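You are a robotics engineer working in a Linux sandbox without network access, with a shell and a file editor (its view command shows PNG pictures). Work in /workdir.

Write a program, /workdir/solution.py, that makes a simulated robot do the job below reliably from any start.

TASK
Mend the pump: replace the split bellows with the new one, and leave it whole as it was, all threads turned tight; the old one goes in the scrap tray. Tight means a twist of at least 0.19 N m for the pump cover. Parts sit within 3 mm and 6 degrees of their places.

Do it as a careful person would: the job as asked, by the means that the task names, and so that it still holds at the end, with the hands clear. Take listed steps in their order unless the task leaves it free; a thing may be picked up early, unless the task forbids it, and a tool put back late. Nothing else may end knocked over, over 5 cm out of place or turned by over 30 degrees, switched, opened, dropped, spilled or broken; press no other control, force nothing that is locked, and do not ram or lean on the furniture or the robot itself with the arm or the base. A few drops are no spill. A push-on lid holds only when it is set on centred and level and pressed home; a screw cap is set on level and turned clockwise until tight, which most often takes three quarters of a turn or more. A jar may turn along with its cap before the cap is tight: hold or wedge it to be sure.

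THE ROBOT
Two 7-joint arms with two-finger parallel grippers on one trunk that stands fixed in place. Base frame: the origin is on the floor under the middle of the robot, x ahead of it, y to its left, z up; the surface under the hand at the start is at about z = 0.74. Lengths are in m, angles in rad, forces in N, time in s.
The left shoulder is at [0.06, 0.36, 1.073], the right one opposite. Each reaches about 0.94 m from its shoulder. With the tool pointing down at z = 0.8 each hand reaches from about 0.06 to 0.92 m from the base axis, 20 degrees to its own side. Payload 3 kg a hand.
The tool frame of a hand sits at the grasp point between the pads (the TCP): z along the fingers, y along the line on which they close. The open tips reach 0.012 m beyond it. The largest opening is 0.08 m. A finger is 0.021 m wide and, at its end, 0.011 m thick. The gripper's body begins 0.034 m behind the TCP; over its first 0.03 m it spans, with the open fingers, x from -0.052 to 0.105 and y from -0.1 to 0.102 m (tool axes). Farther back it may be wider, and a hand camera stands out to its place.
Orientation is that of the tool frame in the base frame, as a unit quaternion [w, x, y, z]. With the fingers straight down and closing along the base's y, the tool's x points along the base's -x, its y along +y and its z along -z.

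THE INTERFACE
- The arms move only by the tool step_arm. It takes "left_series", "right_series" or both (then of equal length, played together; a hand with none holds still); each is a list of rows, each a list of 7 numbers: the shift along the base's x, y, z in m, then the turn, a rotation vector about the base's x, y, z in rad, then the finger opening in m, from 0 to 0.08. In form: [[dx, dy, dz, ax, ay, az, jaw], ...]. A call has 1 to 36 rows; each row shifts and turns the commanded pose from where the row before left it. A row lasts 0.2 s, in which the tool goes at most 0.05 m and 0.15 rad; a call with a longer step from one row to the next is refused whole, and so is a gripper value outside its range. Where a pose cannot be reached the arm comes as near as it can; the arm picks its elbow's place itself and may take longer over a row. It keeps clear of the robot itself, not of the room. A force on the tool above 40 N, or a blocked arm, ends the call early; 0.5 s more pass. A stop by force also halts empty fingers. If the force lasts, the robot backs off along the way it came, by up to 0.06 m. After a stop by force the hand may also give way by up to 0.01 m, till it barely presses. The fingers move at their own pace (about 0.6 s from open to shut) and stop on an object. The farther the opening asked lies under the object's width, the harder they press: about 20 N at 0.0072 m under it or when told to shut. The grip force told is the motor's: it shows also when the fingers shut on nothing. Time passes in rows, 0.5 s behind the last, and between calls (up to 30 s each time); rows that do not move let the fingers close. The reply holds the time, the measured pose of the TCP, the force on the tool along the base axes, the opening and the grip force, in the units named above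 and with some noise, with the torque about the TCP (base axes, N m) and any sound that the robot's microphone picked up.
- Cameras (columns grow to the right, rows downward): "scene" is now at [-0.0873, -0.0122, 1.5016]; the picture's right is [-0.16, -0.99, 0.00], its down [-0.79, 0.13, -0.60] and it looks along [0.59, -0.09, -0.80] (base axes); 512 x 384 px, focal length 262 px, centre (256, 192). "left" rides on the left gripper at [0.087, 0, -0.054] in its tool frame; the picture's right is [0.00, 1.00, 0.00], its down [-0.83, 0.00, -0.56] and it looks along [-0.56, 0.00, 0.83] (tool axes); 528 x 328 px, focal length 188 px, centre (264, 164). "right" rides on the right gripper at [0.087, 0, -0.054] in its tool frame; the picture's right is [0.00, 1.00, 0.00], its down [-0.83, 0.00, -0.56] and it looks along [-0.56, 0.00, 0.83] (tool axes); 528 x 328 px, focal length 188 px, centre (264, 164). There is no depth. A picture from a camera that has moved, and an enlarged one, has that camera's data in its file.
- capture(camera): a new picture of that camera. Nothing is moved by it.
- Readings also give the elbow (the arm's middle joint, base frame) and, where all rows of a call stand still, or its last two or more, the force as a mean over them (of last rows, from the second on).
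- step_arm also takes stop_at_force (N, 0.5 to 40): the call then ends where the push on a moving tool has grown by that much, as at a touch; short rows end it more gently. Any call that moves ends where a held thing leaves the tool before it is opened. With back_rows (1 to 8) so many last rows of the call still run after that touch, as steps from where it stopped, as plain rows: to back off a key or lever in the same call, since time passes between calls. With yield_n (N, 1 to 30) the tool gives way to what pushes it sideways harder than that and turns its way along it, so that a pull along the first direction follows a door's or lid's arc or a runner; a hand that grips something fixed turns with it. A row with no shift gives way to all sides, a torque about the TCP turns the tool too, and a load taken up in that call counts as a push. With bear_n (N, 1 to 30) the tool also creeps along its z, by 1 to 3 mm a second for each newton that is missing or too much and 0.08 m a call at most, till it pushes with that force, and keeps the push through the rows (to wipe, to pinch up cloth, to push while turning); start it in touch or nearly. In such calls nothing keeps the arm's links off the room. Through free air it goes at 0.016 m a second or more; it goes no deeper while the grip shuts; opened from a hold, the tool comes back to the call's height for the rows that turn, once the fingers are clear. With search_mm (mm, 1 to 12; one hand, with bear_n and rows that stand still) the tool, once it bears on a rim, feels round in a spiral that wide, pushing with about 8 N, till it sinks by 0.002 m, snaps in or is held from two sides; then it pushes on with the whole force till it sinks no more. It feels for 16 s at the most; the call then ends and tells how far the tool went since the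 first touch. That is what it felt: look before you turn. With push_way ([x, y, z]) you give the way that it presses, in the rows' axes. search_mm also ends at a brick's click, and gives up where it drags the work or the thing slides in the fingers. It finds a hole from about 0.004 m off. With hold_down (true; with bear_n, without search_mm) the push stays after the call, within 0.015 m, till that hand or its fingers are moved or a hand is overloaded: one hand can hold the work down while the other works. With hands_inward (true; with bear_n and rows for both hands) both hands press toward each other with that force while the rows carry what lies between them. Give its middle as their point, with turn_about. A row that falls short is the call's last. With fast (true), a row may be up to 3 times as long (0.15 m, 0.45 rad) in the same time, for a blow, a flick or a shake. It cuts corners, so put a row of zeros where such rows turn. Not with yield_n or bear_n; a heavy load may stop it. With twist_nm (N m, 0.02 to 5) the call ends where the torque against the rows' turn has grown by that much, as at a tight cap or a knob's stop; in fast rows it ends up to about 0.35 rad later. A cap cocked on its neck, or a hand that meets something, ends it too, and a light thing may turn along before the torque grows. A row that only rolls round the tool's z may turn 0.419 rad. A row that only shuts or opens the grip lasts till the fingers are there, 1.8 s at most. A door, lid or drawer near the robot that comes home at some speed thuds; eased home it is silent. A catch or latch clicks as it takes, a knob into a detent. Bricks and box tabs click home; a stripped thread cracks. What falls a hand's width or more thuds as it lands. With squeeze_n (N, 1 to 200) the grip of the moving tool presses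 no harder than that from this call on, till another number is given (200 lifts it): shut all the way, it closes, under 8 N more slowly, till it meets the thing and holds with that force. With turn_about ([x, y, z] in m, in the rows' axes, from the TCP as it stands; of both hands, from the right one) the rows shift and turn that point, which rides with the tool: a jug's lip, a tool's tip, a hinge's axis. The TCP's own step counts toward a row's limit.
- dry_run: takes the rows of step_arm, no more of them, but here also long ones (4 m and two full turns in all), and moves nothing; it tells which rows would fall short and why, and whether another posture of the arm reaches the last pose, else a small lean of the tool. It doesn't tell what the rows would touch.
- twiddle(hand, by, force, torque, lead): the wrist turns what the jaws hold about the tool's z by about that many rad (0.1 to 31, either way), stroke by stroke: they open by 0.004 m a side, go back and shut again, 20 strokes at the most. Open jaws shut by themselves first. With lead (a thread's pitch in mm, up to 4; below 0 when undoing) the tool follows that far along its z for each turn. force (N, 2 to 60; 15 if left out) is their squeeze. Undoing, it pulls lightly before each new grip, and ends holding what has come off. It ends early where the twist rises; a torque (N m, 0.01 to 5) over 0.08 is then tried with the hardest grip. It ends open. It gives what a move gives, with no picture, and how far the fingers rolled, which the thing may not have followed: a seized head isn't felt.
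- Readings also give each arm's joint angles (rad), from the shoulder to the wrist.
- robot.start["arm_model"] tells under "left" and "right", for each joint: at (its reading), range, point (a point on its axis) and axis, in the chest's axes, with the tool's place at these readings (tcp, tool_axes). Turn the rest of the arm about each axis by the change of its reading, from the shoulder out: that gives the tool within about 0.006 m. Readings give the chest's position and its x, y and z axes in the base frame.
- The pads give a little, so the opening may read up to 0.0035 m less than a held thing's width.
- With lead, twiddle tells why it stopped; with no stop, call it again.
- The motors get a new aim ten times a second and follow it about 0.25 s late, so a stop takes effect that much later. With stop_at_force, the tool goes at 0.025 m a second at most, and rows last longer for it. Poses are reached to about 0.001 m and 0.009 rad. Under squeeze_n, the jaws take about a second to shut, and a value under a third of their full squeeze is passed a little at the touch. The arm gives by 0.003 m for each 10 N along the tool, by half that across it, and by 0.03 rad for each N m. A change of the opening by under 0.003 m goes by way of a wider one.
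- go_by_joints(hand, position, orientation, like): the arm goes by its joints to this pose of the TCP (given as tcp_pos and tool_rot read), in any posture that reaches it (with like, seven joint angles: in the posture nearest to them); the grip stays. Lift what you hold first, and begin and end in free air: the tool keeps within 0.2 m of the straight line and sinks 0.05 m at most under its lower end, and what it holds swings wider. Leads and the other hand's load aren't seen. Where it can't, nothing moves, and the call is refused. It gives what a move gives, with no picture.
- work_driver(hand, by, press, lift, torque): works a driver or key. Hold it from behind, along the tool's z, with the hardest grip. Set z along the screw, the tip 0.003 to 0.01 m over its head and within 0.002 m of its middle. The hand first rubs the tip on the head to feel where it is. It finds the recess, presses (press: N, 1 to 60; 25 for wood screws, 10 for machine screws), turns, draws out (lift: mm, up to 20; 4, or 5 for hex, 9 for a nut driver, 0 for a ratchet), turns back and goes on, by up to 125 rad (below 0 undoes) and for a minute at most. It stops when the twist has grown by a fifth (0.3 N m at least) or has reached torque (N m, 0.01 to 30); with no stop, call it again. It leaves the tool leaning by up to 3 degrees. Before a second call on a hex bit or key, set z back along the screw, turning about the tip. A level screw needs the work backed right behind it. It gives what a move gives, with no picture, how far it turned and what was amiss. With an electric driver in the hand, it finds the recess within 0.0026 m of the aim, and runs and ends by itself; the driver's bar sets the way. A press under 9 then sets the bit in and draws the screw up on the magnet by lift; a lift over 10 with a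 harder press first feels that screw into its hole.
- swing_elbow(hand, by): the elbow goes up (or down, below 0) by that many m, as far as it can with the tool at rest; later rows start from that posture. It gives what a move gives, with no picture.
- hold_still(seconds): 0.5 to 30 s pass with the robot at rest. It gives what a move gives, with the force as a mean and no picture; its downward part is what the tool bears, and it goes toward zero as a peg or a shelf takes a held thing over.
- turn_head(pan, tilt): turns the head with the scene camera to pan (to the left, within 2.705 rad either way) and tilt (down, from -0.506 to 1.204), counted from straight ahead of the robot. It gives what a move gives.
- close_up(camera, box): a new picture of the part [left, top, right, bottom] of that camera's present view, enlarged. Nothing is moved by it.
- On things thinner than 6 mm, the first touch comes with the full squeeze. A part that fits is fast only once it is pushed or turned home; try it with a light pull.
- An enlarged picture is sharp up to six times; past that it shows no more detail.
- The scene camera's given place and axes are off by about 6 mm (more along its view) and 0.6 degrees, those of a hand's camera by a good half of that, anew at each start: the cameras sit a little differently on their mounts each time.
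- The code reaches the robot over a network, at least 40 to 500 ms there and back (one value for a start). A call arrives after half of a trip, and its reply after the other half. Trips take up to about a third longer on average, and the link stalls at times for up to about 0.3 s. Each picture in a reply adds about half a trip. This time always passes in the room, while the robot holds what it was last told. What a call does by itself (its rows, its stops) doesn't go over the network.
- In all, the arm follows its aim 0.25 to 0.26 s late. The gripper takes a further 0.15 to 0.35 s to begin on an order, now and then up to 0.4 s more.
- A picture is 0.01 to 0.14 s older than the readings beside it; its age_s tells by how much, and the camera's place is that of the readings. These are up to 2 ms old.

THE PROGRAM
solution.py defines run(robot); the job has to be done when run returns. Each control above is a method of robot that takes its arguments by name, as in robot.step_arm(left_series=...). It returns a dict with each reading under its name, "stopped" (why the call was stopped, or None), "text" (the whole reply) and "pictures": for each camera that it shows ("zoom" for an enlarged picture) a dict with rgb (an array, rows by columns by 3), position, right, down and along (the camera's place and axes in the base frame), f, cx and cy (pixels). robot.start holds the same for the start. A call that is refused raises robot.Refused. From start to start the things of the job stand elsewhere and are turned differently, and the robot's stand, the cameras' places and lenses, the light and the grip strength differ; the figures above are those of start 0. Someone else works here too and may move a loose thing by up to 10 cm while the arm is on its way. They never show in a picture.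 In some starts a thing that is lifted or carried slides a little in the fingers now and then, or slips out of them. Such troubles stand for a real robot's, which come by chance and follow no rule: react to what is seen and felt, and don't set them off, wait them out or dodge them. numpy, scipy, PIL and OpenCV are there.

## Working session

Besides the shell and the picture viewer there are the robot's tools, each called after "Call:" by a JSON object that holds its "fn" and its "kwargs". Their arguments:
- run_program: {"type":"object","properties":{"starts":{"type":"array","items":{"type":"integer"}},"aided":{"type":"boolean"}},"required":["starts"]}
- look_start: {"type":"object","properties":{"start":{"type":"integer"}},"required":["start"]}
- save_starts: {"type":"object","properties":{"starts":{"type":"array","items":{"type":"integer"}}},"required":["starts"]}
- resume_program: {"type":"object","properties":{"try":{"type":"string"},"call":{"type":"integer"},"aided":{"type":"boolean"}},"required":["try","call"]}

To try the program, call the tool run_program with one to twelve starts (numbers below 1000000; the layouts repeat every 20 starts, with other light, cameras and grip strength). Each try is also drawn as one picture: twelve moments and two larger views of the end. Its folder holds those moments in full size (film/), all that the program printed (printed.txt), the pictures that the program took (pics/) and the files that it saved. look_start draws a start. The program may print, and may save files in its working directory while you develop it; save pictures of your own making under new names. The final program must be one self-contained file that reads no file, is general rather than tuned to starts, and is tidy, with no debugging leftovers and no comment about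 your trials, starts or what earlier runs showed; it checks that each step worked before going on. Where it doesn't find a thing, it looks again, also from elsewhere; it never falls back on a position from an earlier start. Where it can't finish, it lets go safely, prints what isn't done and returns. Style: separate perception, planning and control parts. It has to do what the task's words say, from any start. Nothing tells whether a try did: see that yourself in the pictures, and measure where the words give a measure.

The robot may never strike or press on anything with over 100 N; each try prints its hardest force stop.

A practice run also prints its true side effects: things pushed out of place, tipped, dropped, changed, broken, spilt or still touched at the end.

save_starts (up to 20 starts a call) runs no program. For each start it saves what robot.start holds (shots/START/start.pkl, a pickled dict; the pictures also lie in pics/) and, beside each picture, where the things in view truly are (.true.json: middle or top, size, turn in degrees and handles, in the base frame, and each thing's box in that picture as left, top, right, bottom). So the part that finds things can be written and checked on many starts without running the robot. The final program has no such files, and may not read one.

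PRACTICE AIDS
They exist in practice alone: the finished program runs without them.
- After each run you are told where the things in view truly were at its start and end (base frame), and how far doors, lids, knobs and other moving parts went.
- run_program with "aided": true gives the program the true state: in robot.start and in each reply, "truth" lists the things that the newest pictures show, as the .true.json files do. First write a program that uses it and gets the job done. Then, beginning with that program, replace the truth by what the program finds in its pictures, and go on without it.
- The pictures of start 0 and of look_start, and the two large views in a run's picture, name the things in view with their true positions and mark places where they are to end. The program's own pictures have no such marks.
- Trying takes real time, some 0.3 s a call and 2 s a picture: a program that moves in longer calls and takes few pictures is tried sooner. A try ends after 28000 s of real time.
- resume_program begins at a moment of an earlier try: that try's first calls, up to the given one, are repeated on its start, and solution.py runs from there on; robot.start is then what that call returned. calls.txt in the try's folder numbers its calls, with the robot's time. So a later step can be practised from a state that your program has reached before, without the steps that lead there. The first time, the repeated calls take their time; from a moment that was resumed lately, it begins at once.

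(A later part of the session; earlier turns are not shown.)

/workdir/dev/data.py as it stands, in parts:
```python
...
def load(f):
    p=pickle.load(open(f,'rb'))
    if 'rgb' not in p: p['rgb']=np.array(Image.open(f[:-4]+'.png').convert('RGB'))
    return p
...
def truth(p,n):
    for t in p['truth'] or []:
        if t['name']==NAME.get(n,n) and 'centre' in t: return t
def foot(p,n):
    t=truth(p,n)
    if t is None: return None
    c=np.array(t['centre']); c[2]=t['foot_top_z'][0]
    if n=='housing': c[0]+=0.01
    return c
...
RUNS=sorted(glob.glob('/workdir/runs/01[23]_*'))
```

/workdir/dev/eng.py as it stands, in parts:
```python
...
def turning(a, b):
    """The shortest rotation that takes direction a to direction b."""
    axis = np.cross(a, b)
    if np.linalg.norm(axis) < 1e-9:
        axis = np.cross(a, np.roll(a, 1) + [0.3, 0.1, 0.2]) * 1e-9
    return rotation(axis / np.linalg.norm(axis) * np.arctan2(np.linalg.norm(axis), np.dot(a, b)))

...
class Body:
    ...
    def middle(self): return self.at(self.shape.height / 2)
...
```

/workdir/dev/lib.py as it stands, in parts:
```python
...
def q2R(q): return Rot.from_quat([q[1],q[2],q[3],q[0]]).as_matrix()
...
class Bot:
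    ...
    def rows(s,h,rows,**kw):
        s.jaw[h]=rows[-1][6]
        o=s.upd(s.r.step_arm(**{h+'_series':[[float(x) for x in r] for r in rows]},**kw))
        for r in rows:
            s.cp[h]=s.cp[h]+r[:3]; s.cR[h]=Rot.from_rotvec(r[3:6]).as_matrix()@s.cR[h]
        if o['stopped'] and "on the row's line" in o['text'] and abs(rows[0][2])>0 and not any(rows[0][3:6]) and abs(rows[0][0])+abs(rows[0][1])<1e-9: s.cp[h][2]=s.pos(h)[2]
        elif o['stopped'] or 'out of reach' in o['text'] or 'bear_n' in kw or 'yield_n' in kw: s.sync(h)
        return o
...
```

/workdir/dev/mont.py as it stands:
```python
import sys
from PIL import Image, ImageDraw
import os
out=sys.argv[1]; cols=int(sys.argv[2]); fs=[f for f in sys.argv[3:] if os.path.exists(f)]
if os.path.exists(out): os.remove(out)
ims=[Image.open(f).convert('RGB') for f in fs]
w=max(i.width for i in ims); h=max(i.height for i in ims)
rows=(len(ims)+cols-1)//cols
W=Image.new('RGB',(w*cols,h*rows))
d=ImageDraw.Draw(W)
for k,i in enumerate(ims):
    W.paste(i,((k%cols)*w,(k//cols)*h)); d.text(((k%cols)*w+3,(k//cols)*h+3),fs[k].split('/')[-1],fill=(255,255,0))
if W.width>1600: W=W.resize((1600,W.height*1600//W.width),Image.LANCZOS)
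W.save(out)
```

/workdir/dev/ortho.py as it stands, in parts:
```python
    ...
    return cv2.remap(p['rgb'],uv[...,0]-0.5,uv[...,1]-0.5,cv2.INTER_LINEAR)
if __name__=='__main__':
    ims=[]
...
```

View /workdir/m1.png

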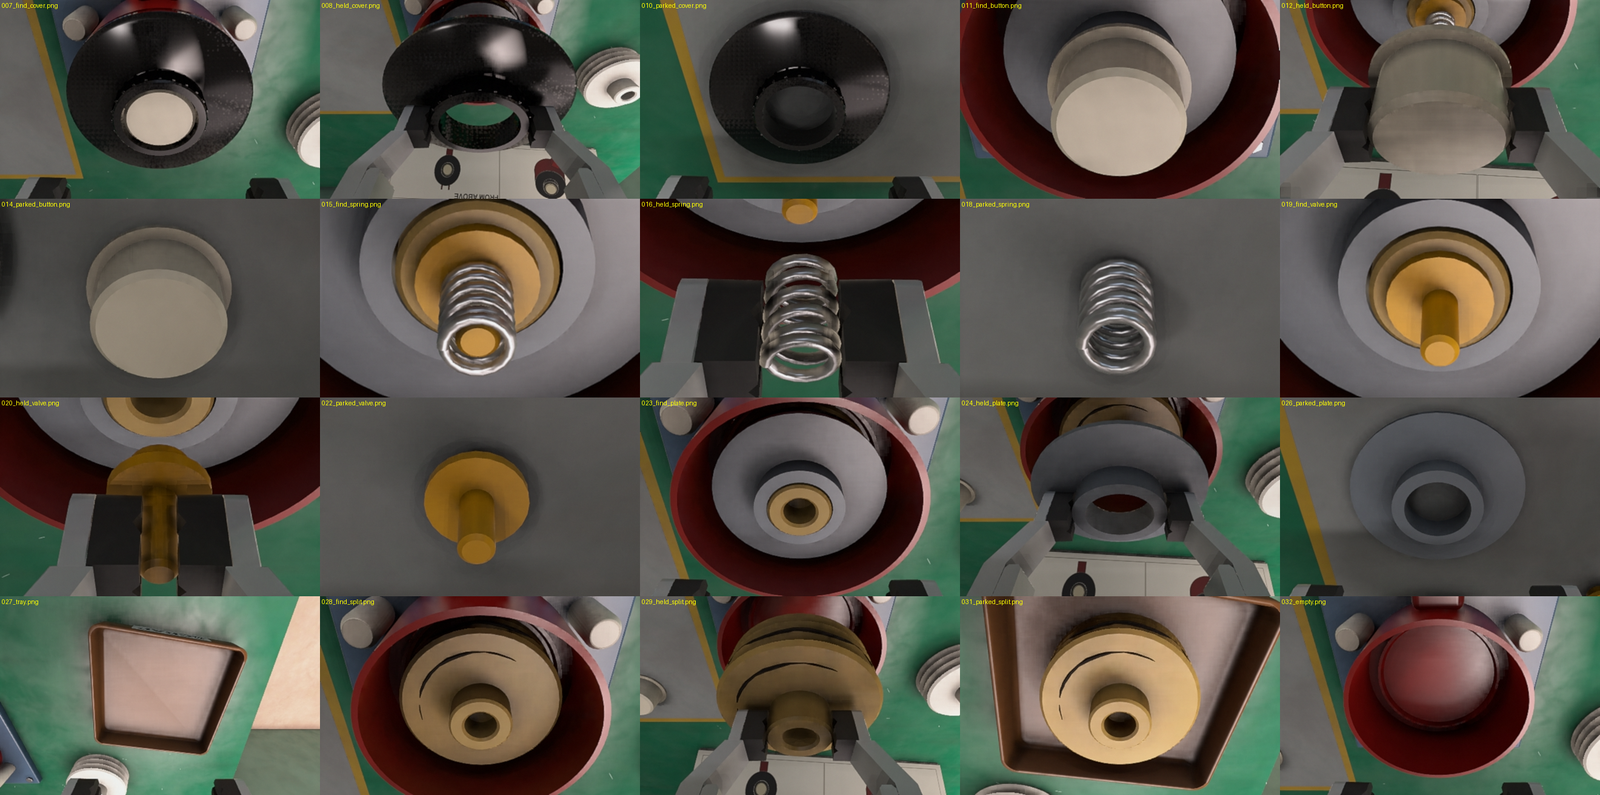

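View /workdir/m2.png

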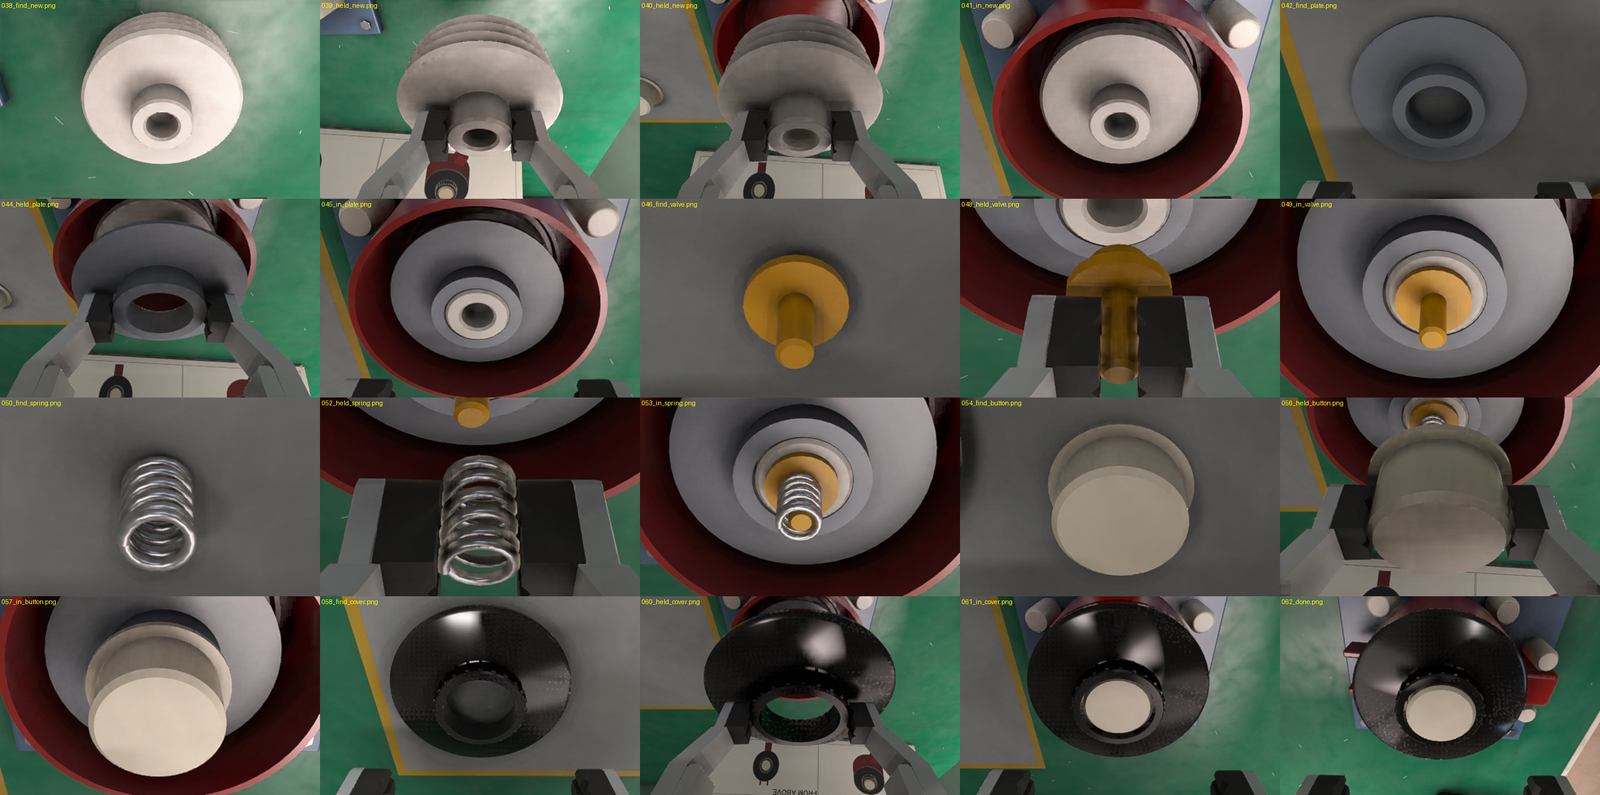

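```bash
cd /workdir; python3 dev/mont.py m1.png 3 runs/01[23]_*/001_survey.png; python3 dev/mont.py m2.png 3 runs/01[23]_*/001_survey_full.png; python3 -c "
import pickle,glob
from PIL import Image
for f in sorted(glob.glob('runs/013_start3/*.pkl'))[:12]:
    p=pickle.load(open(f,'rb')); print(f,Image.open(f[:-4]+'.png').size,round(p['f'],1),round(p['cx'],1),round(p['cy'],1),list(p.keys()) if '001' in f else '')
"
```

```text
runs/013_start3/001_survey.pkl (512, 384) 602.5 266.2 247.7 ['position', 'right', 'down', 'along', 'f', 'cx', 'cy', 'age_s', 'truth', 'state']
runs/013_start3/001_survey_full.pkl (512, 384) 265.1 256.0 192.0 ['position', 'right', 'down', 'along', 'f', 'cx', 'cy', 'age_s', 'truth', 'state']
runs/013_start3/002_calright0.pkl (528, 328) 479.3 266.5 267.0 
runs/013_start3/002_calright0_full.pkl (528, 328) 188.5 264.0 164.0 
runs/013_start3/003_calright1.pkl (528, 328) 363.7 258.2 256.6 
runs/013_start3/004_calright2.pkl (528, 328) 347.4 262.2 178.7 
runs/013_start3/005_calright3.pkl (528, 328) 349.3 263.1 176.0 
runs/013_start3/006_calright4.pkl (528, 328) 351.3 264.9 173.3 
runs/013_start3/007_find_cover.pkl (528, 328) 381.7 264.0 174.1 
runs/013_start3/008_held_cover.pkl (528, 328) 274.8 265.5 88.9 
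runs/013_start3/009_held_cover.pkl (528, 328) 274.8 265.5 88.9 
runs/013_start3/010_parked_cover.pkl (528, 328) 384.1 268.1 171.1 
```

View /workdir/m1.png

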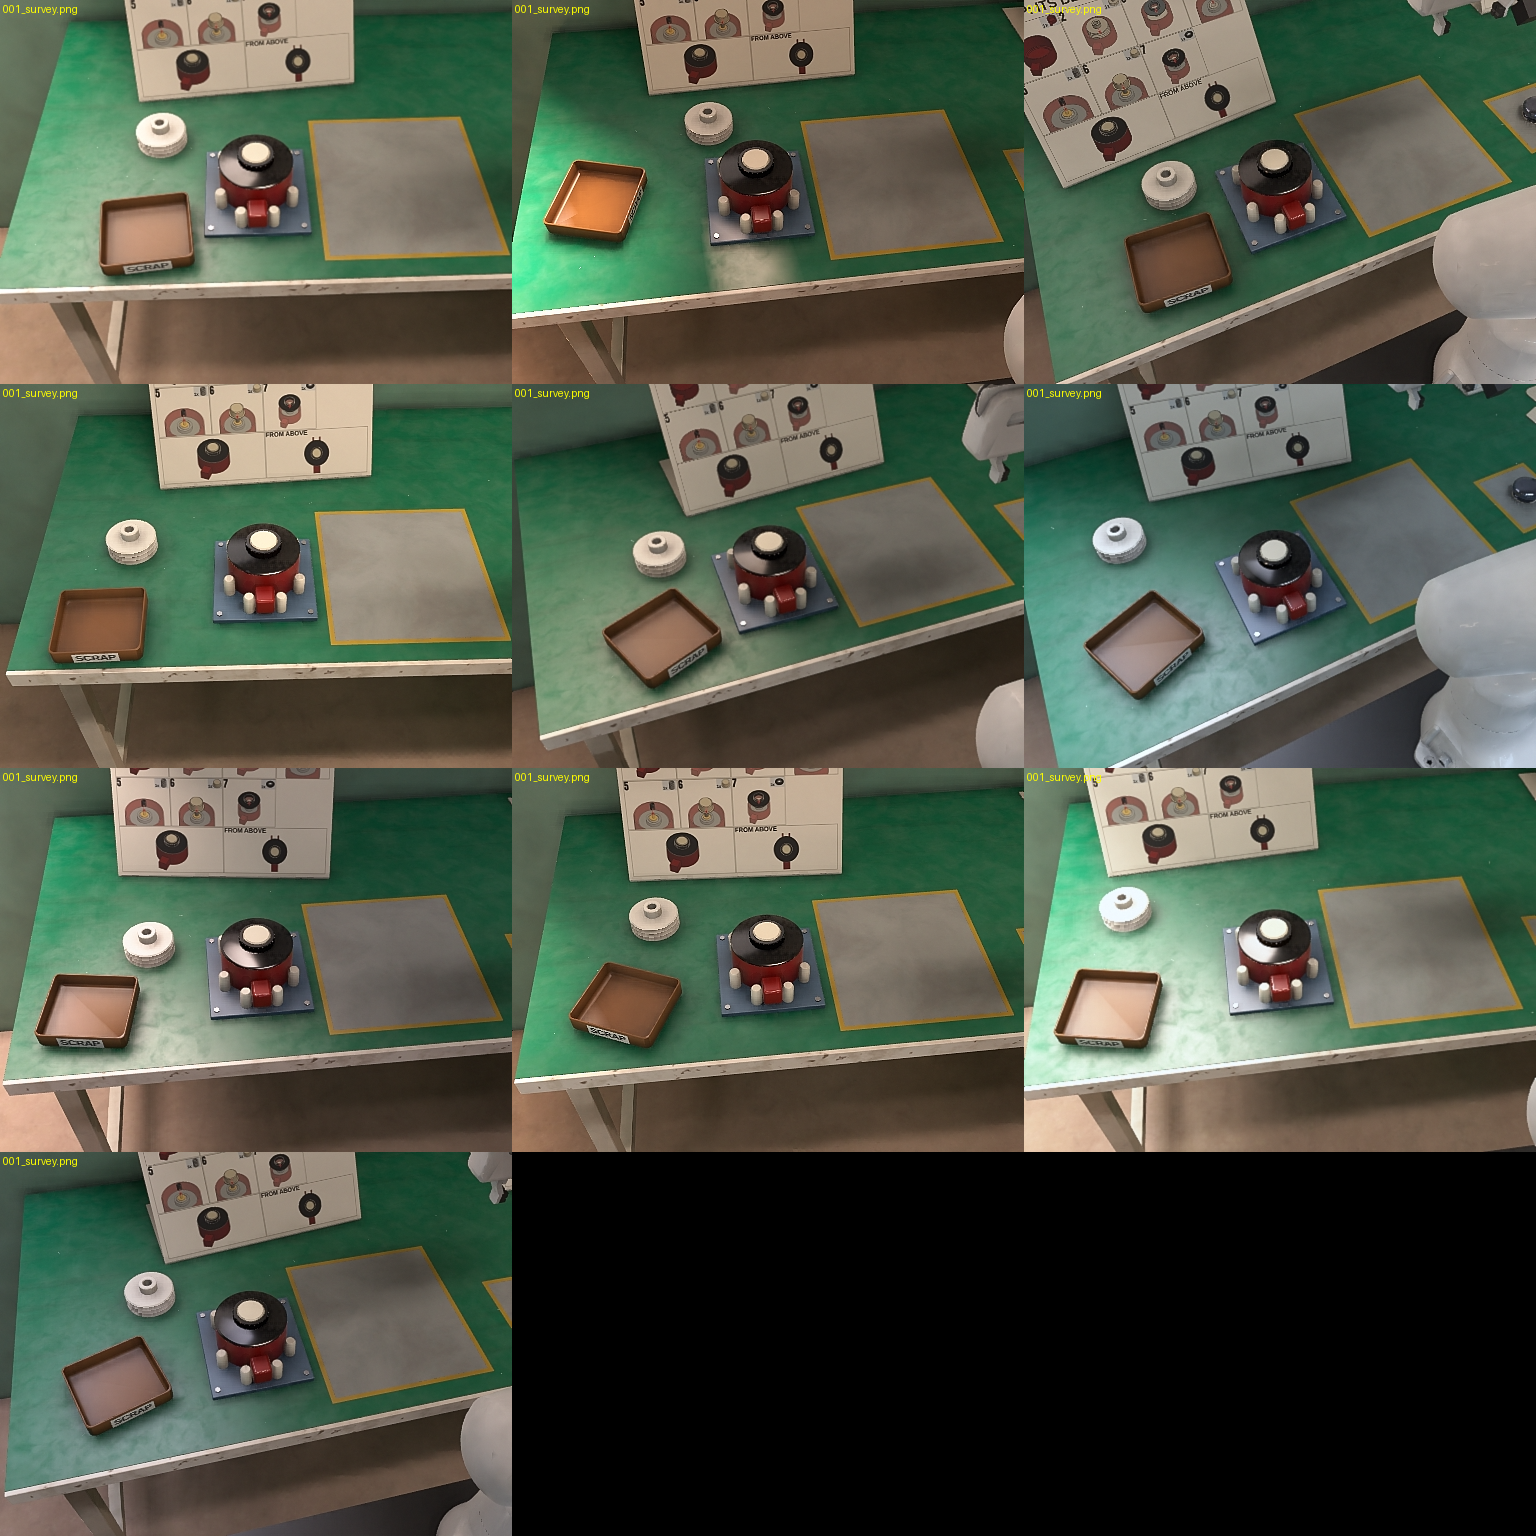

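View /workdir/m2.png

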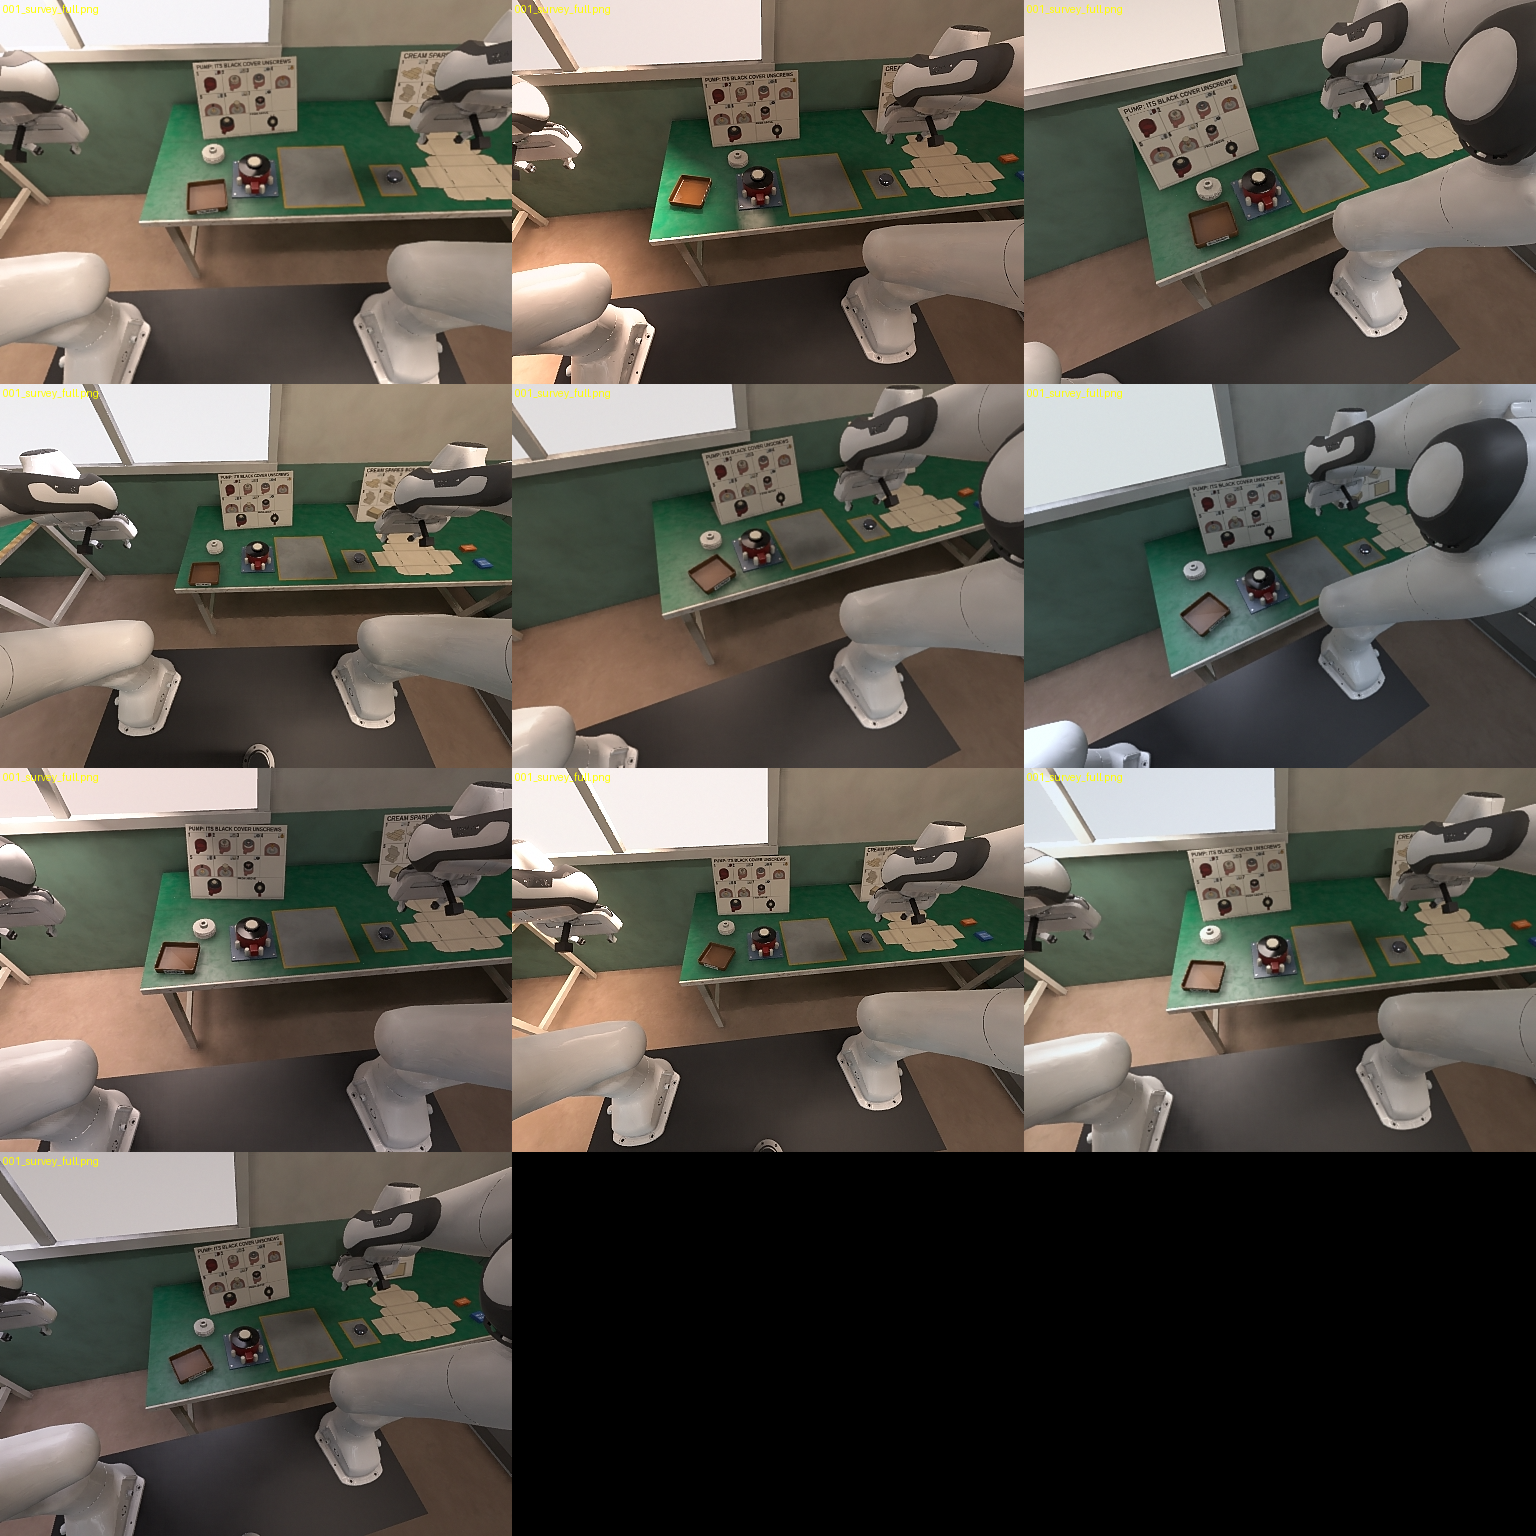

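```bash
cd /workdir; mkdir -p src; cat > src/a_geometry.py <<'EOF'
import cv2
import numpy as np
from scipy.spatial.transform import Rotation

MM = 0.001
X, Y, UP = np.eye(3)


def unit(vector):
    return vector / (np.linalg.norm(vector, axis=-1, keepdims=True) + 1e-12)


def rotation(vector):
    return Rotation.from_rotvec(vector).as_matrix()


def rotation_vector(matrix):
    return Rotation.from_matrix(matrix).as_rotvec()


def turning(a, b):
    """The shortest rotation that takes direction a to direction b."""
    axis = np.cross(a, b)
    sine = np.linalg.norm(axis)
    if sine < 1e-9:
        axis = np.cross(a, X if abs(a[0]) < 0.9 else Y)
    return rotation(unit(axis) * np.arctan2(sine, a @ b))


def flat_distance(a, b):
    return np.linalg.norm((np.asarray(a) - b)[..., :2], axis=-1)


def at_height(point, z):
    return np.array([point[0], point[1], z])


def grid(*steps):
    """All combinations of the given values along x, y and z, as rows."""
    return np.stack(np.meshgrid(*steps, indexing='ij'), -1).reshape(-1, len(steps))


def span(half, step):
    return np.linspace(-half, half, 2 * int(np.ceil(half / step)) + 1)


class Round:
    """A solid of revolution about z: its profile and its visible rings, as (radius, height) in mm."""
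    CELL = 0.25 * MM

    def __init__(self, profile, rings):
        self.profile, self.rings = np.array(profile) * MM, np.array(rings) * MM
        self.radius, self.height = self.profile.max(axis=0)
        cells = np.zeros((int(self.height / self.CELL) + 9, int(self.radius / self.CELL) + 9), np.uint8)
        cv2.fillPoly(cells, [np.round(self.profile / self.CELL + [0, 4]).astype(np.int32)], 1)
        self.solid = cv2.erode(cells, np.ones((3, 3), np.uint8)) > 0

    def contains(self, points):
        row = np.round(points[..., 2] / self.CELL).astype(int) + 4
        column = np.round(np.hypot(points[..., 0], points[..., 1]) / self.CELL).astype(int)
        return self.solid[np.clip(row, 0, len(self.solid) - 1), np.minimum(column, self.solid.shape[1] - 1)]

    def edges(self, eye, spacing):
        """Points and tangents along the rings and along the sides as the eye sees them."""
        points, tangents = [], []
        for r, z in self.rings:
            angle = np.linspace(0, 2 * np.pi, max(20, int(2 * np.pi * r / spacing)), endpoint=False)
            outward = np.column_stack([np.cos(angle), np.sin(angle), 0 * angle])
            points.append(r * outward + z * UP)
            tangents.append(np.cross(UP, outward))
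        bearing, distance = np.arctan2(eye[1], eye[0]), max(np.hypot(eye[0], eye[1]), 1e-6)
        for (r0, z0), (r1, z1) in zip(self.profile, self.profile[1:]):
            if z1 - z0 < 5 * MM or r0 != r1 or not 0 < r0 < distance:
                continue
            heights = np.linspace(z0 + MM, z1 - MM, max(2, int(0.6 * (z1 - z0) / spacing)))[:, None]
            for angle in bearing + np.arccos(r0 / distance) * np.array([-1, 1]):
                points.append(r0 * (np.cos(angle) * X + np.sin(angle) * Y) + heights * UP)
                tangents.append(np.tile(UP, (len(heights), 1)))
        return np.vstack(points), np.vstack(tangents)


class Oblong:
    """Level rectangular outlines about z, each as (length, width, height) in mm, without their corners."""

    def __init__(self, outlines, corner):
        self.outlines, self.corner = np.array(outlines) * MM, corner * MM
        self.half = self.outlines[:, :2].max(axis=0) / 2
        self.radius, self.height = np.linalg.norm(self.half), self.outlines[:, 2].max()

    def contains(self, points):
        return np.all(np.abs(points[..., :2]) < self.half, axis=-1) & (points[..., 2] < -MM)

    def edges(self, eye, spacing):
        points, tangents = [], []
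        for length, width, z in self.outlines:
            for along, size, across in ((X, length, Y * width / 2), (Y, width, X * length / 2)):
                steps = span(size / 2 - self.corner, spacing)[:, None] * along + z * UP
                points += [steps + across, steps - across]
                tangents.append(np.tile(along, (2 * len(steps), 1)))
        return np.vstack(points), np.vstack(tangents)


class Fingers:
    """The room that the two fingers fill, in the tool frame."""
    height = 0.0

    def __init__(self, opening):
        self.opening = opening

    def contains(self, points):
        x, y, z = np.abs(points[..., 0]), np.abs(points[..., 1]) - self.opening / 2, points[..., 2]
        return (x < 11 * MM) & (y > 0) & (y < 14 * MM - 0.3 * z) & (z < 12.5 * MM)


class Body:
    """A shape at a place: the middle of its foot and its axes."""

    def __init__(self, shape, foot, frame=np.eye(3)):
        self.shape, self.foot, self.frame = shape, np.array(foot, float), frame
        self.axis = frame[:, 2]
        self.middle, self.top = self.at(shape.height / 2), self.at(shape.height)
        self.tilt = np.arccos(np.clip(self.axis[2], -1, 1))

    def at(self, height):
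        return self.foot + self.axis * height

    def moved(self, shift, turn=(0, 0, 0)):
        """Shifted, and turned about its middle."""
        spin = rotation(turn)
        return Body(self.shape, self.middle + shift + spin @ (self.foot - self.middle), spin @ self.frame)

    def contains(self, points):
        return self.shape.contains((points - self.foot) @ self.frame)
EOF
cat > src/c_vision.py <<'EOF'
class View:
    """One picture with its camera. The mount is the camera's error: a shift and a turn in its own axes."""

    def __init__(self, picture, mount):
        self.rgb, self.f = picture['rgb'], picture['f']
        self.centre = np.array([picture['cx'], picture['cy']]) - 0.5
        self.size = np.array(self.rgb.shape[1::-1])
        axes = np.column_stack([picture['right'], picture['down'], picture['along']])
        self.told = np.array(picture['position']), Rotation.from_matrix(axes).as_matrix()
        self.fields = {}
        self.remount(mount)

    def remount(self, mount):
        position, axes = self.told
        self.mount, self.eye, self.axes = mount, position + axes @ mount[:3], axes @ rotation(mount[3:])

    def project(self, points):
        local = (points - self.eye) @ self.axes
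        return self.centre + self.f * local[..., :2] / np.maximum(local[..., 2:], MM)

    def pixel_size(self, point):
        return max((point - self.eye) @ self.axes[:, 2], 0.02) / self.f

    def shows(self, points, border=3):
        pixels = self.project(points)
        return np.all((pixels >= border) & (pixels <= self.size - 1 - border), axis=-1)

    def sample(self, image, pixels):
        places = pixels.reshape(-1, pixels.shape[-2], 2).astype(np.float32)
        return cv2.remap(image, places, None, cv2.INTER_LINEAR).reshape(pixels.shape[:-1] + image.shape[2:])

    def field(self, blur):
        """For each pixel: the colour gradient with its angle doubled, its energy, and that with the grain added."""
        if blur not in self.fields:
            image = cv2.GaussianBlur(np.sqrt(self.rgb.astype(np.float32) + 6), (0, 0), blur)
            scale = np.hypot(blur, 0.8) / 13
            gx, gy = (cv2.Scharr(image, cv2.CV_32F, *way, scale=scale) for way in ((1, 0), (0, 1)))
            energy = (gx * gx + gy * gy).mean(2)
            grain = np.clip(4 * np.percentile(energy[::4, ::4], 30), 0.01, 0.1)
            layers = [(gx * gx - gy * gy).mean(2), (2 * gx * gy).mean(2), energy, energy + grain]
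            self.fields[blur] = np.dstack(layers).astype(np.float32)
        return self.fields[blur]


SIGHT = np.concatenate([np.arange(0.5, 6, 0.5), np.arange(6, 130, 1.5)])[:, None] * MM


def outline(view, body, others=(), spacing=4):
    """The points on the body's edges that nothing hides, and their normals in the picture."""
    step = max(spacing * view.pixel_size(body.middle), 0.5 * MM)
    points, tangents = body.shape.edges((view.eye - body.foot) @ body.frame, step)
    points, tangents = body.foot + points @ body.frame.T, tangents @ body.frame.T
    sight = points[:, None] + unit(view.eye - points)[:, None] * SIGHT
    seen = view.shows(points)
    for thing in (body, *others):
        seen[seen] = ~thing.contains(sight[seen]).any(axis=1)
    along = unit(view.project(points + 0.1 * MM * tangents) - view.project(points))
    return points[seen], along[seen][:, ::-1] * [1, -1]


def edge_energy(field, normals):
    """The energy across the normals less the energy along them."""
    nx, ny = normals[..., 0], normals[..., 1]
    return field[..., 0] * (nx * nx - ny * ny) + field[..., 1] * 2 * nx * ny


def match_scores(view, body, shifts, others=(), blur=1.5, spacing=6):
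    """How well the body's edges agree with the picture's at each shift, from -1 to 1."""
    points, normals = outline(view, body, others, spacing)
    if len(points) < 12:
        return np.zeros(len(shifts))
    scores = []
    for batch in np.array_split(shifts, len(shifts) // 2000 + 1):
        field = view.sample(view.field(blur), view.project(points + batch[:, None]))
        scores.append((edge_energy(field, normals) / (field[..., 3] + 1e-6)).mean(axis=1))
    return np.concatenate(scores)


def nearest_edges(view, points, normals, reach):
    """For each point: how many pixels along its normal the nearest clear edge lies, and the trust in it."""
    steps = np.arange(-reach - 1, reach + 1.01, 0.5)
    field = view.sample(view.field(0.9), view.project(points)[:, None] + steps[:, None] * normals[:, None])
    across = edge_energy(field, normals[:, None])
    strength = np.sqrt(np.maximum(field[..., 2] + across, 0) / 2)
    before, here, after = strength[:, :-2], strength[:, 1:-1], strength[:, 2:]
    trust = np.maximum(across / (field[..., 3] + 1e-6), 0)[:, 1:-1] ** 2 * ((here >= before) & (here > after))
    best = np.argmax(trust * np.sqrt(here) * np.exp(-2 * (steps[1:-1] / reach) ** 2), axis=1)
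    before, here, after, trust = (v[np.arange(len(best)), best] for v in (before, here, after, trust))
    peak = np.clip((after - before) / np.maximum(2 * here - before - after, 1e-9), -1, 1)
    return steps[best + 1] + 0.25 * peak, trust


def support(view, body, others=()):
    """The share of the body's visible outline that lies on an edge of the picture."""
    points, normals = outline(view, body, others)
    if len(points) < 12:
        return 0.0
    offset, trust = nearest_edges(view, points, normals, 2)
    return float(np.mean(trust * np.exp(-(offset / 1.8) ** 2)))


def refine(views, body, others=(), shifts=(X, Y), turns=(), mount_doubt=None, reaches=(5, 4, 3, 2, 2)):
    """Moves the body along the shifts and about the turns until its edges lie on those of the pictures.

    With mount_doubt (the size of error to expect in each of its six numbers) the views' mount is fitted too.
    """
    moves = np.array([[*way * 5 * MM, 0, 0, 0] for way in shifts] + [[0, 0, 0, *way * 0.1] for way in turns])
    remounts = np.zeros((0, 6)) if mount_doubt is None else np.diag(mount_doubt)
    small = 0.01
    for reach in reaches:
        mount, slopes, offsets, trusts = views[0].mount, [], [], []
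        for view in views:
            points, normals = outline(view, body, others)
            if len(points) < 12:
                continue
            base, changed = view.project(points), []
            for move in moves * small:
                changed.append(view.project(points + move[:3] + np.cross(move[3:], points - body.middle)))
            for change in remounts * small:
                view.remount(mount + change)
                changed.append(view.project(points))
                view.remount(mount)
            slopes.append(((np.array(changed) - base) * normals).sum(axis=2).T / small)
            offset, trust = nearest_edges(view, points, normals, reach)
            offsets.append(offset)
            trusts.append(trust)
        if not slopes:
            break
        slope, offset, trust = np.vstack(slopes), np.concatenate(offsets), np.concatenate(trusts)
        prior = np.concatenate([np.zeros(len(moves)), -mount / mount_doubt if len(remounts) else []])
        step = np.zeros(len(prior))
        for _ in range(6):
            weighted = slope.T * trust / (1 + ((offset - slope @ step) / (0.3 * reach)) ** 2) * 0.1
            step = np.linalg.solve(weighted @ slope + np.eye(len(step)), weighted @ offset + prior)
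        body = body.moved(*np.split(step[:len(moves)] @ moves, 2))
        for view in views if len(remounts) else ():
            view.remount(mount + step[len(moves):] @ remounts)
    return body
EOF
cat > dev/E.py <<'EOF'
import os
for _f in ('a_geometry','b_parts','c_vision'):
    exec(compile(open('/workdir/src/%s.py'%_f).read(),_f,'exec'))
EOF
cat > src/b_parts.py <<'EOF'
PUMP = Round([(0, 0), (60, 0), (60, 61.6), (28.5, 63.5), (28.5, 77.5), (22.1, 77.5), (22.1, 79), (21, 80), (0, 80)],
             [(59.8, 59.4), (59.9, 61.6), (22.1, 79)])
EOF
cat > dev/t_cal.py <<'EOF'
from data import *; from E import *; import time
DOUBT=np.array([.004,.004,.004,.007,.007,.007])
def calibrate(views,body,others=()):
    # coarse: per view best shift, then a linear mount estimate
    from scipy.optimize import least_squares
    sh=[]
    for v in views:
        G=grid(span(.014,.0007),span(.014,.0007),[0]); s=match_scores(v,body,G,others,2.0,10); sh.append(v.project(body.top+G[np.argmax(s)]))
    def res(x):
        out=[]
        for v,t in zip(views,sh):
            v.remount(x[:6]); out+=list((v.project(body.top+x[6:])-t)/3)
        return np.r_[out,x[:6]/DOUBT,x[6:]/0.01]
    x=least_squares(res,np.zeros(9),x_scale=0.003).x; res(x)
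    return refine(views,body.moved(x[6:]),others,(X,Y,UP),mount_doubt=DOUBT,reaches=(10,8,6,4,3,2,2))
if __name__=='__main__':
  M={}
  for r in RUNS:
    t0=time.time()
    ps=[load(f) for f in sorted(glob.glob(r+'/00[2-6]_calright?.pkl'))]
    P=foot(ps[0],'cover'); P[2]=0.75; views=[View(p,np.zeros(6)) for p in ps]
    b=calibrate(views,Body(PUMP,P+[0.002,-0.002,0]))
    M[r,'right']=views[0].mount
    print(r[-8:],np.round((b.foot-P)*1000,2),np.round(views[0].mount*1000,1),[round(support(v,b),2) for v in views],round(time.time()-t0,1))
  pickle.dump(M,open('/workdir/dev/mounts.pkl','wb'))
EOF
cd dev; python3 t_cal.py
```

```text
2_start1 [-0.82 -0.03  0.12] [-4.2  2.7  6.8 -1.7  2.4 -4.2] [0.87, 0.87, 0.86, 0.77, 0.8] 1.4
_start16 [0.55 0.35 0.06] [-0.3 -1.3  4.6 -0.6 -1.9 -0.8] [0.86, 0.85, 0.81, 0.77, 0.77] 1.0
3_start0 [0.47 0.55 0.23] [ 0.6 -0.1 -0.8 -1.   1.4  8.7] [0.87, 0.84, 0.84, 0.77, 0.78] 1.0
_start13 [ 0.2  -0.52  0.2 ] [-2.2  0.2  2.2  3.3  3.4 -1.3] [0.86, 0.86, 0.83, 0.79, 0.83] 1.0
_start15 [ 0.05  0.92 -0.15] [ 0.2 -0.5  4.8  2.6  3.2 -2. ] [0.87, 0.87, 0.85, 0.77, 0.76] 0.9
_start17 [ 0.85 -0.3   0.41] [-2.4  1.1  3.3 -3.9 -2.5 -0.3] [0.87, 0.87, 0.85, 0.77, 0.79] 1.0
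3_start3 [ 1.17  0.97 -0.35] [ 0.2 -1.  -0.   4.4  4.  -1.5] [0.85, 0.88, 0.84, 0.74, 0.78] 1.0
3_start4 [-0.68 -0.41 -0.  ] [-2.8 -1.5 -4.3 -5.3  1.5 -0.1] [0.85, 0.84, 0.83, 0.72, 0.8] 0.9
3_start6 [-0.42  0.13  0.11] [-0.8 -1.4  2.9  2.   1.4  6.8] [0.87, 0.9, 0.84, 0.74, 0.77] 0.8
3_start8 [ 0.42  0.45 -0.66] [1.9 1.  0.4 3.9 1.5 2.1] [0.85, 0.87, 0.69, 0.77, 0.8] 0.9
```

```bash
cd /workdir/dev; cat > t1.py <<'EOF'
from data import *; from E import *
for r in RUNS:
    out={'right':[], 'left':[]}
    for f in sorted(glob.glob(r+'/*_held_*.pkl')):
        p=pickle.load(open(f,'rb')); n=f.split('_')[-1][:-4]; t=truth(p,n)
        if t is None: continue
        for h in out:
            d=np.array(t['centre'])-p['state'][h+'_tcp_pos']
            if np.linalg.norm(d)<0.04: out[h].append(d[1]*1000)
    p=pickle.load(open(glob.glob(r+'/002_calright0.pkl')[0],'rb'))
    print(r[-8:],truth(p,'cover')['centre'],{h:(round(np.mean(v),2),round(np.std(v),2),len(v)) for h,v in out.items() if v})
EOF
python3 t1.py
```

```text
2_start1 [0.58, -0.02, 0.814] {'right': (np.float64(-0.04), np.float64(0.35), 16)}
_start16 [0.53, -0.07, 0.814] {'right': (np.float64(0.07), np.float64(0.36), 30)}
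3_start0 [0.48, -0.22, 0.814] {'right': (np.float64(0.06), np.float64(0.34), 24)}
_start13 [0.63, -0.02, 0.814] {'right': (np.float64(0.0), np.float64(0.53), 22), 'left': (np.float64(-0.15), np.float64(0.05), 2)}
_start15 [0.63, -0.22, 0.814] {'right': (np.float64(0.05), np.float64(0.44), 24)}
_start17 [0.43, -0.22, 0.814] {'right': (np.float64(0.11), np.float64(0.37), 24)}
3_start3 [0.63, -0.07, 0.814] {'right': (np.float64(0.03), np.float64(0.61), 22), 'left': (np.float64(0.1), np.float64(0.6), 2)}
3_start4 [0.63, -0.07, 0.814] {'right': (np.float64(0.04), np.float64(0.36), 22), 'left': (np.float64(0.05), np.float64(0.25), 2)}
3_start6 [0.53, -0.07, 0.814] {'right': (np.float64(0.22), np.float64(0.44), 22), 'left': (np.float64(0.4), np.float64(0.5), 2)}
3_start8 [0.48, -0.12, 0.814] {'right': (np.float64(-0.07), np.float64(0.35), 24)}
```

```bash
cd /workdir/dev; cat > t1.py <<'EOF'
from data import *; from E import *
from lib import q2R
M=pickle.load(open('mounts.pkl','rb'))
np.set_printoptions(suppress=True,linewidth=200)
for r in [RUNS[6],RUNS[4],RUNS[9]]:
    ps=[load(f) for f in sorted(glob.glob(r+'/00[2-6]_calright?.pkl'))]
    P=foot(ps[0],'cover'); P[2]=0.75
    print(r)
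    for p in ps:
        v=View(p,M[r,'right']); R=q2R(p['state']['right_tool_rot']); t=np.array(p['state']['right_tcp_pos'])
        b=refine([v],Body(PUMP,P),shifts=(X,Y,UP),reaches=(8,6,4,3,2,2))
        print(np.round((b.foot-P)*1000,2),'cam in tool',np.round(R.T@(v.told[0]-t)*1000,2),np.round(rotation_vector(R.T@v.told[1])*1000,1),p['age_s'],truth(p,'cover')['centre'],truth(p,'button')['centre'],p['state']['right_tcp_pos'],p['state']['right_tool_rot'])
EOF
python3 t1.py
```

```text
/workdir/runs/013_start3
[ 1.23  0.91 -0.36] cam in tool [ 86.1   0.3 -54.2] [-470.9 -469.2 1519.3] 0.025 [0.63, -0.07, 0.814] [0.63, -0.07, 0.818] [0.6317, -0.0692, 0.962] [0.0, 0.0, 1.0, 0.0]
[ 1.12  1.08 -0.58] cam in tool [ 86.12   0.5  -54.64] [-470.5 -468.  1519.4] 0.016 [0.63, -0.07, 0.814] [0.63, -0.07, 0.818] [0.7043, -0.0726, 0.8909] [-0.245, 0.0, 0.969, -0.002]
[ 1.04  0.97 -0.2 ] cam in tool [ 86.11   0.57 -54.23] [-472.8 -470.1 1520.9] 0.023 [0.63, -0.07, 0.814] [0.63, -0.07, 0.818] [0.6316, -0.0717, 0.89] [-0.001, -0.001, 1.0, 0.0]
[ 1.18  0.85 -0.16] cam in tool [ 86.51  -0.54 -54.16] [-467.4 -472.3 1521.9] 0.02 [0.63, -0.07, 0.814] [0.63, -0.07, 0.818] [0.6308, -0.07, 0.8902] [-0.001, -0.683, 0.73, -0.001]
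[ 1.04  0.97 -0.57] cam in tool [ 87.36  -0.86 -54.62] [-463.6 -466.7 1518.7] 0.026 [0.63, -0.07, 0.814] [0.63, -0.07, 0.818] [0.6314, -0.0698, 0.8905] [0.001, 0.998, -0.071, 0.001]
/workdir/runs/013_start15
[ 0.11  0.86 -0.36] cam in tool [ 86.5   1.  -54.6] [-466.3 -466.9 1519.6] 0.027 [0.63, -0.22, 0.814] [0.63, -0.22, 0.818] [0.6293, -0.2194, 0.9593] [0.0, 0.0, 1.0, 0.0]
[ 0.04  0.98 -0.19] cam in tool [ 86.72   0.9  -54.1 ] [-468.4 -467.  1518.7] 0.047 [0.63, -0.22, 0.814] [0.63, -0.22, 0.818] [0.7058, -0.2192, 0.889] [-0.249, 0.0, 0.969, -0.002]
[ 0.15  0.95 -0.44] cam in tool [ 85.98   1.14 -54.74] [-464.2 -464.3 1518.9] 0.024 [0.63, -0.22, 0.814] [0.63, -0.22, 0.818] [0.6303, -0.2195, 0.8889] [0.002, 0.001, 1.0, 0.001]
[0.12 0.8  0.03] cam in tool [ 85.73   0.04 -54.44] [-467.7 -467.9 1523.2] 0.038 [0.63, -0.22, 0.814] [0.63, -0.22, 0.818] [0.6304, -0.2195, 0.8903] [-0.003, -0.684, 0.73, 0.001]
[0.12 0.88 0.34] cam in tool [ 86.67  -0.76 -54.63] [-469.1 -469.5 1522.9] 0.029 [0.63, -0.22, 0.814] [0.63, -0.22, 0.818] [0.6303, -0.2191, 0.8898] [0.002, 0.997, -0.071, 0.002]
/workdir/runs/013_start8
[ 0.57  0.46 -0.6 ] cam in tool [ 86.2   0.5 -54.5] [-468.1 -467.2 1518.9] 0.122 [0.48, -0.12, 0.814] [0.48, -0.12, 0.818] [0.4798, -0.1203, 0.961] [0.0, 0.0, 1.0, 0.0]
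[ 0.44  0.41 -0.56] cam in tool [ 86.44   0.52 -54.36] [-465.7 -468.1 1518. ] 0.111 [0.48, -0.12, 0.814] [0.48, -0.12, 0.818] [0.5566, -0.12, 0.889] [-0.248, 0.002, 0.969, 0.0]
[-0.02  0.25 -0.91] cam in tool [ 86.69   0.24 -54.57] [-466.4 -466.2 1517.5] 0.133 [0.48, -0.12, 0.814] [0.48, -0.12, 0.818] [0.4804, -0.1197, 0.8882] [0.001, 0.001, 1.0, 0.001]
[ 0.38  0.64 -0.53] cam in tool [ 86.3   -0.23 -54.41] [-468.  -469.7 1518. ] 0.135 [0.48, -0.12, 0.814] [0.48, -0.12, 0.818] [0.4801, -0.1196, 0.8897] [-0.001, -0.683, 0.731, 0.002]
[ 0.49  0.39 -0.8 ] cam in tool [ 87.55  -0.2  -53.99] [-468.1 -467.9 1520.9] 0.115 [0.48, -0.12, 0.814] [0.48, -0.12, 0.818] [0.4802, -0.1208, 0.8904] [0.001, 0.997, -0.071, 0.0]
```

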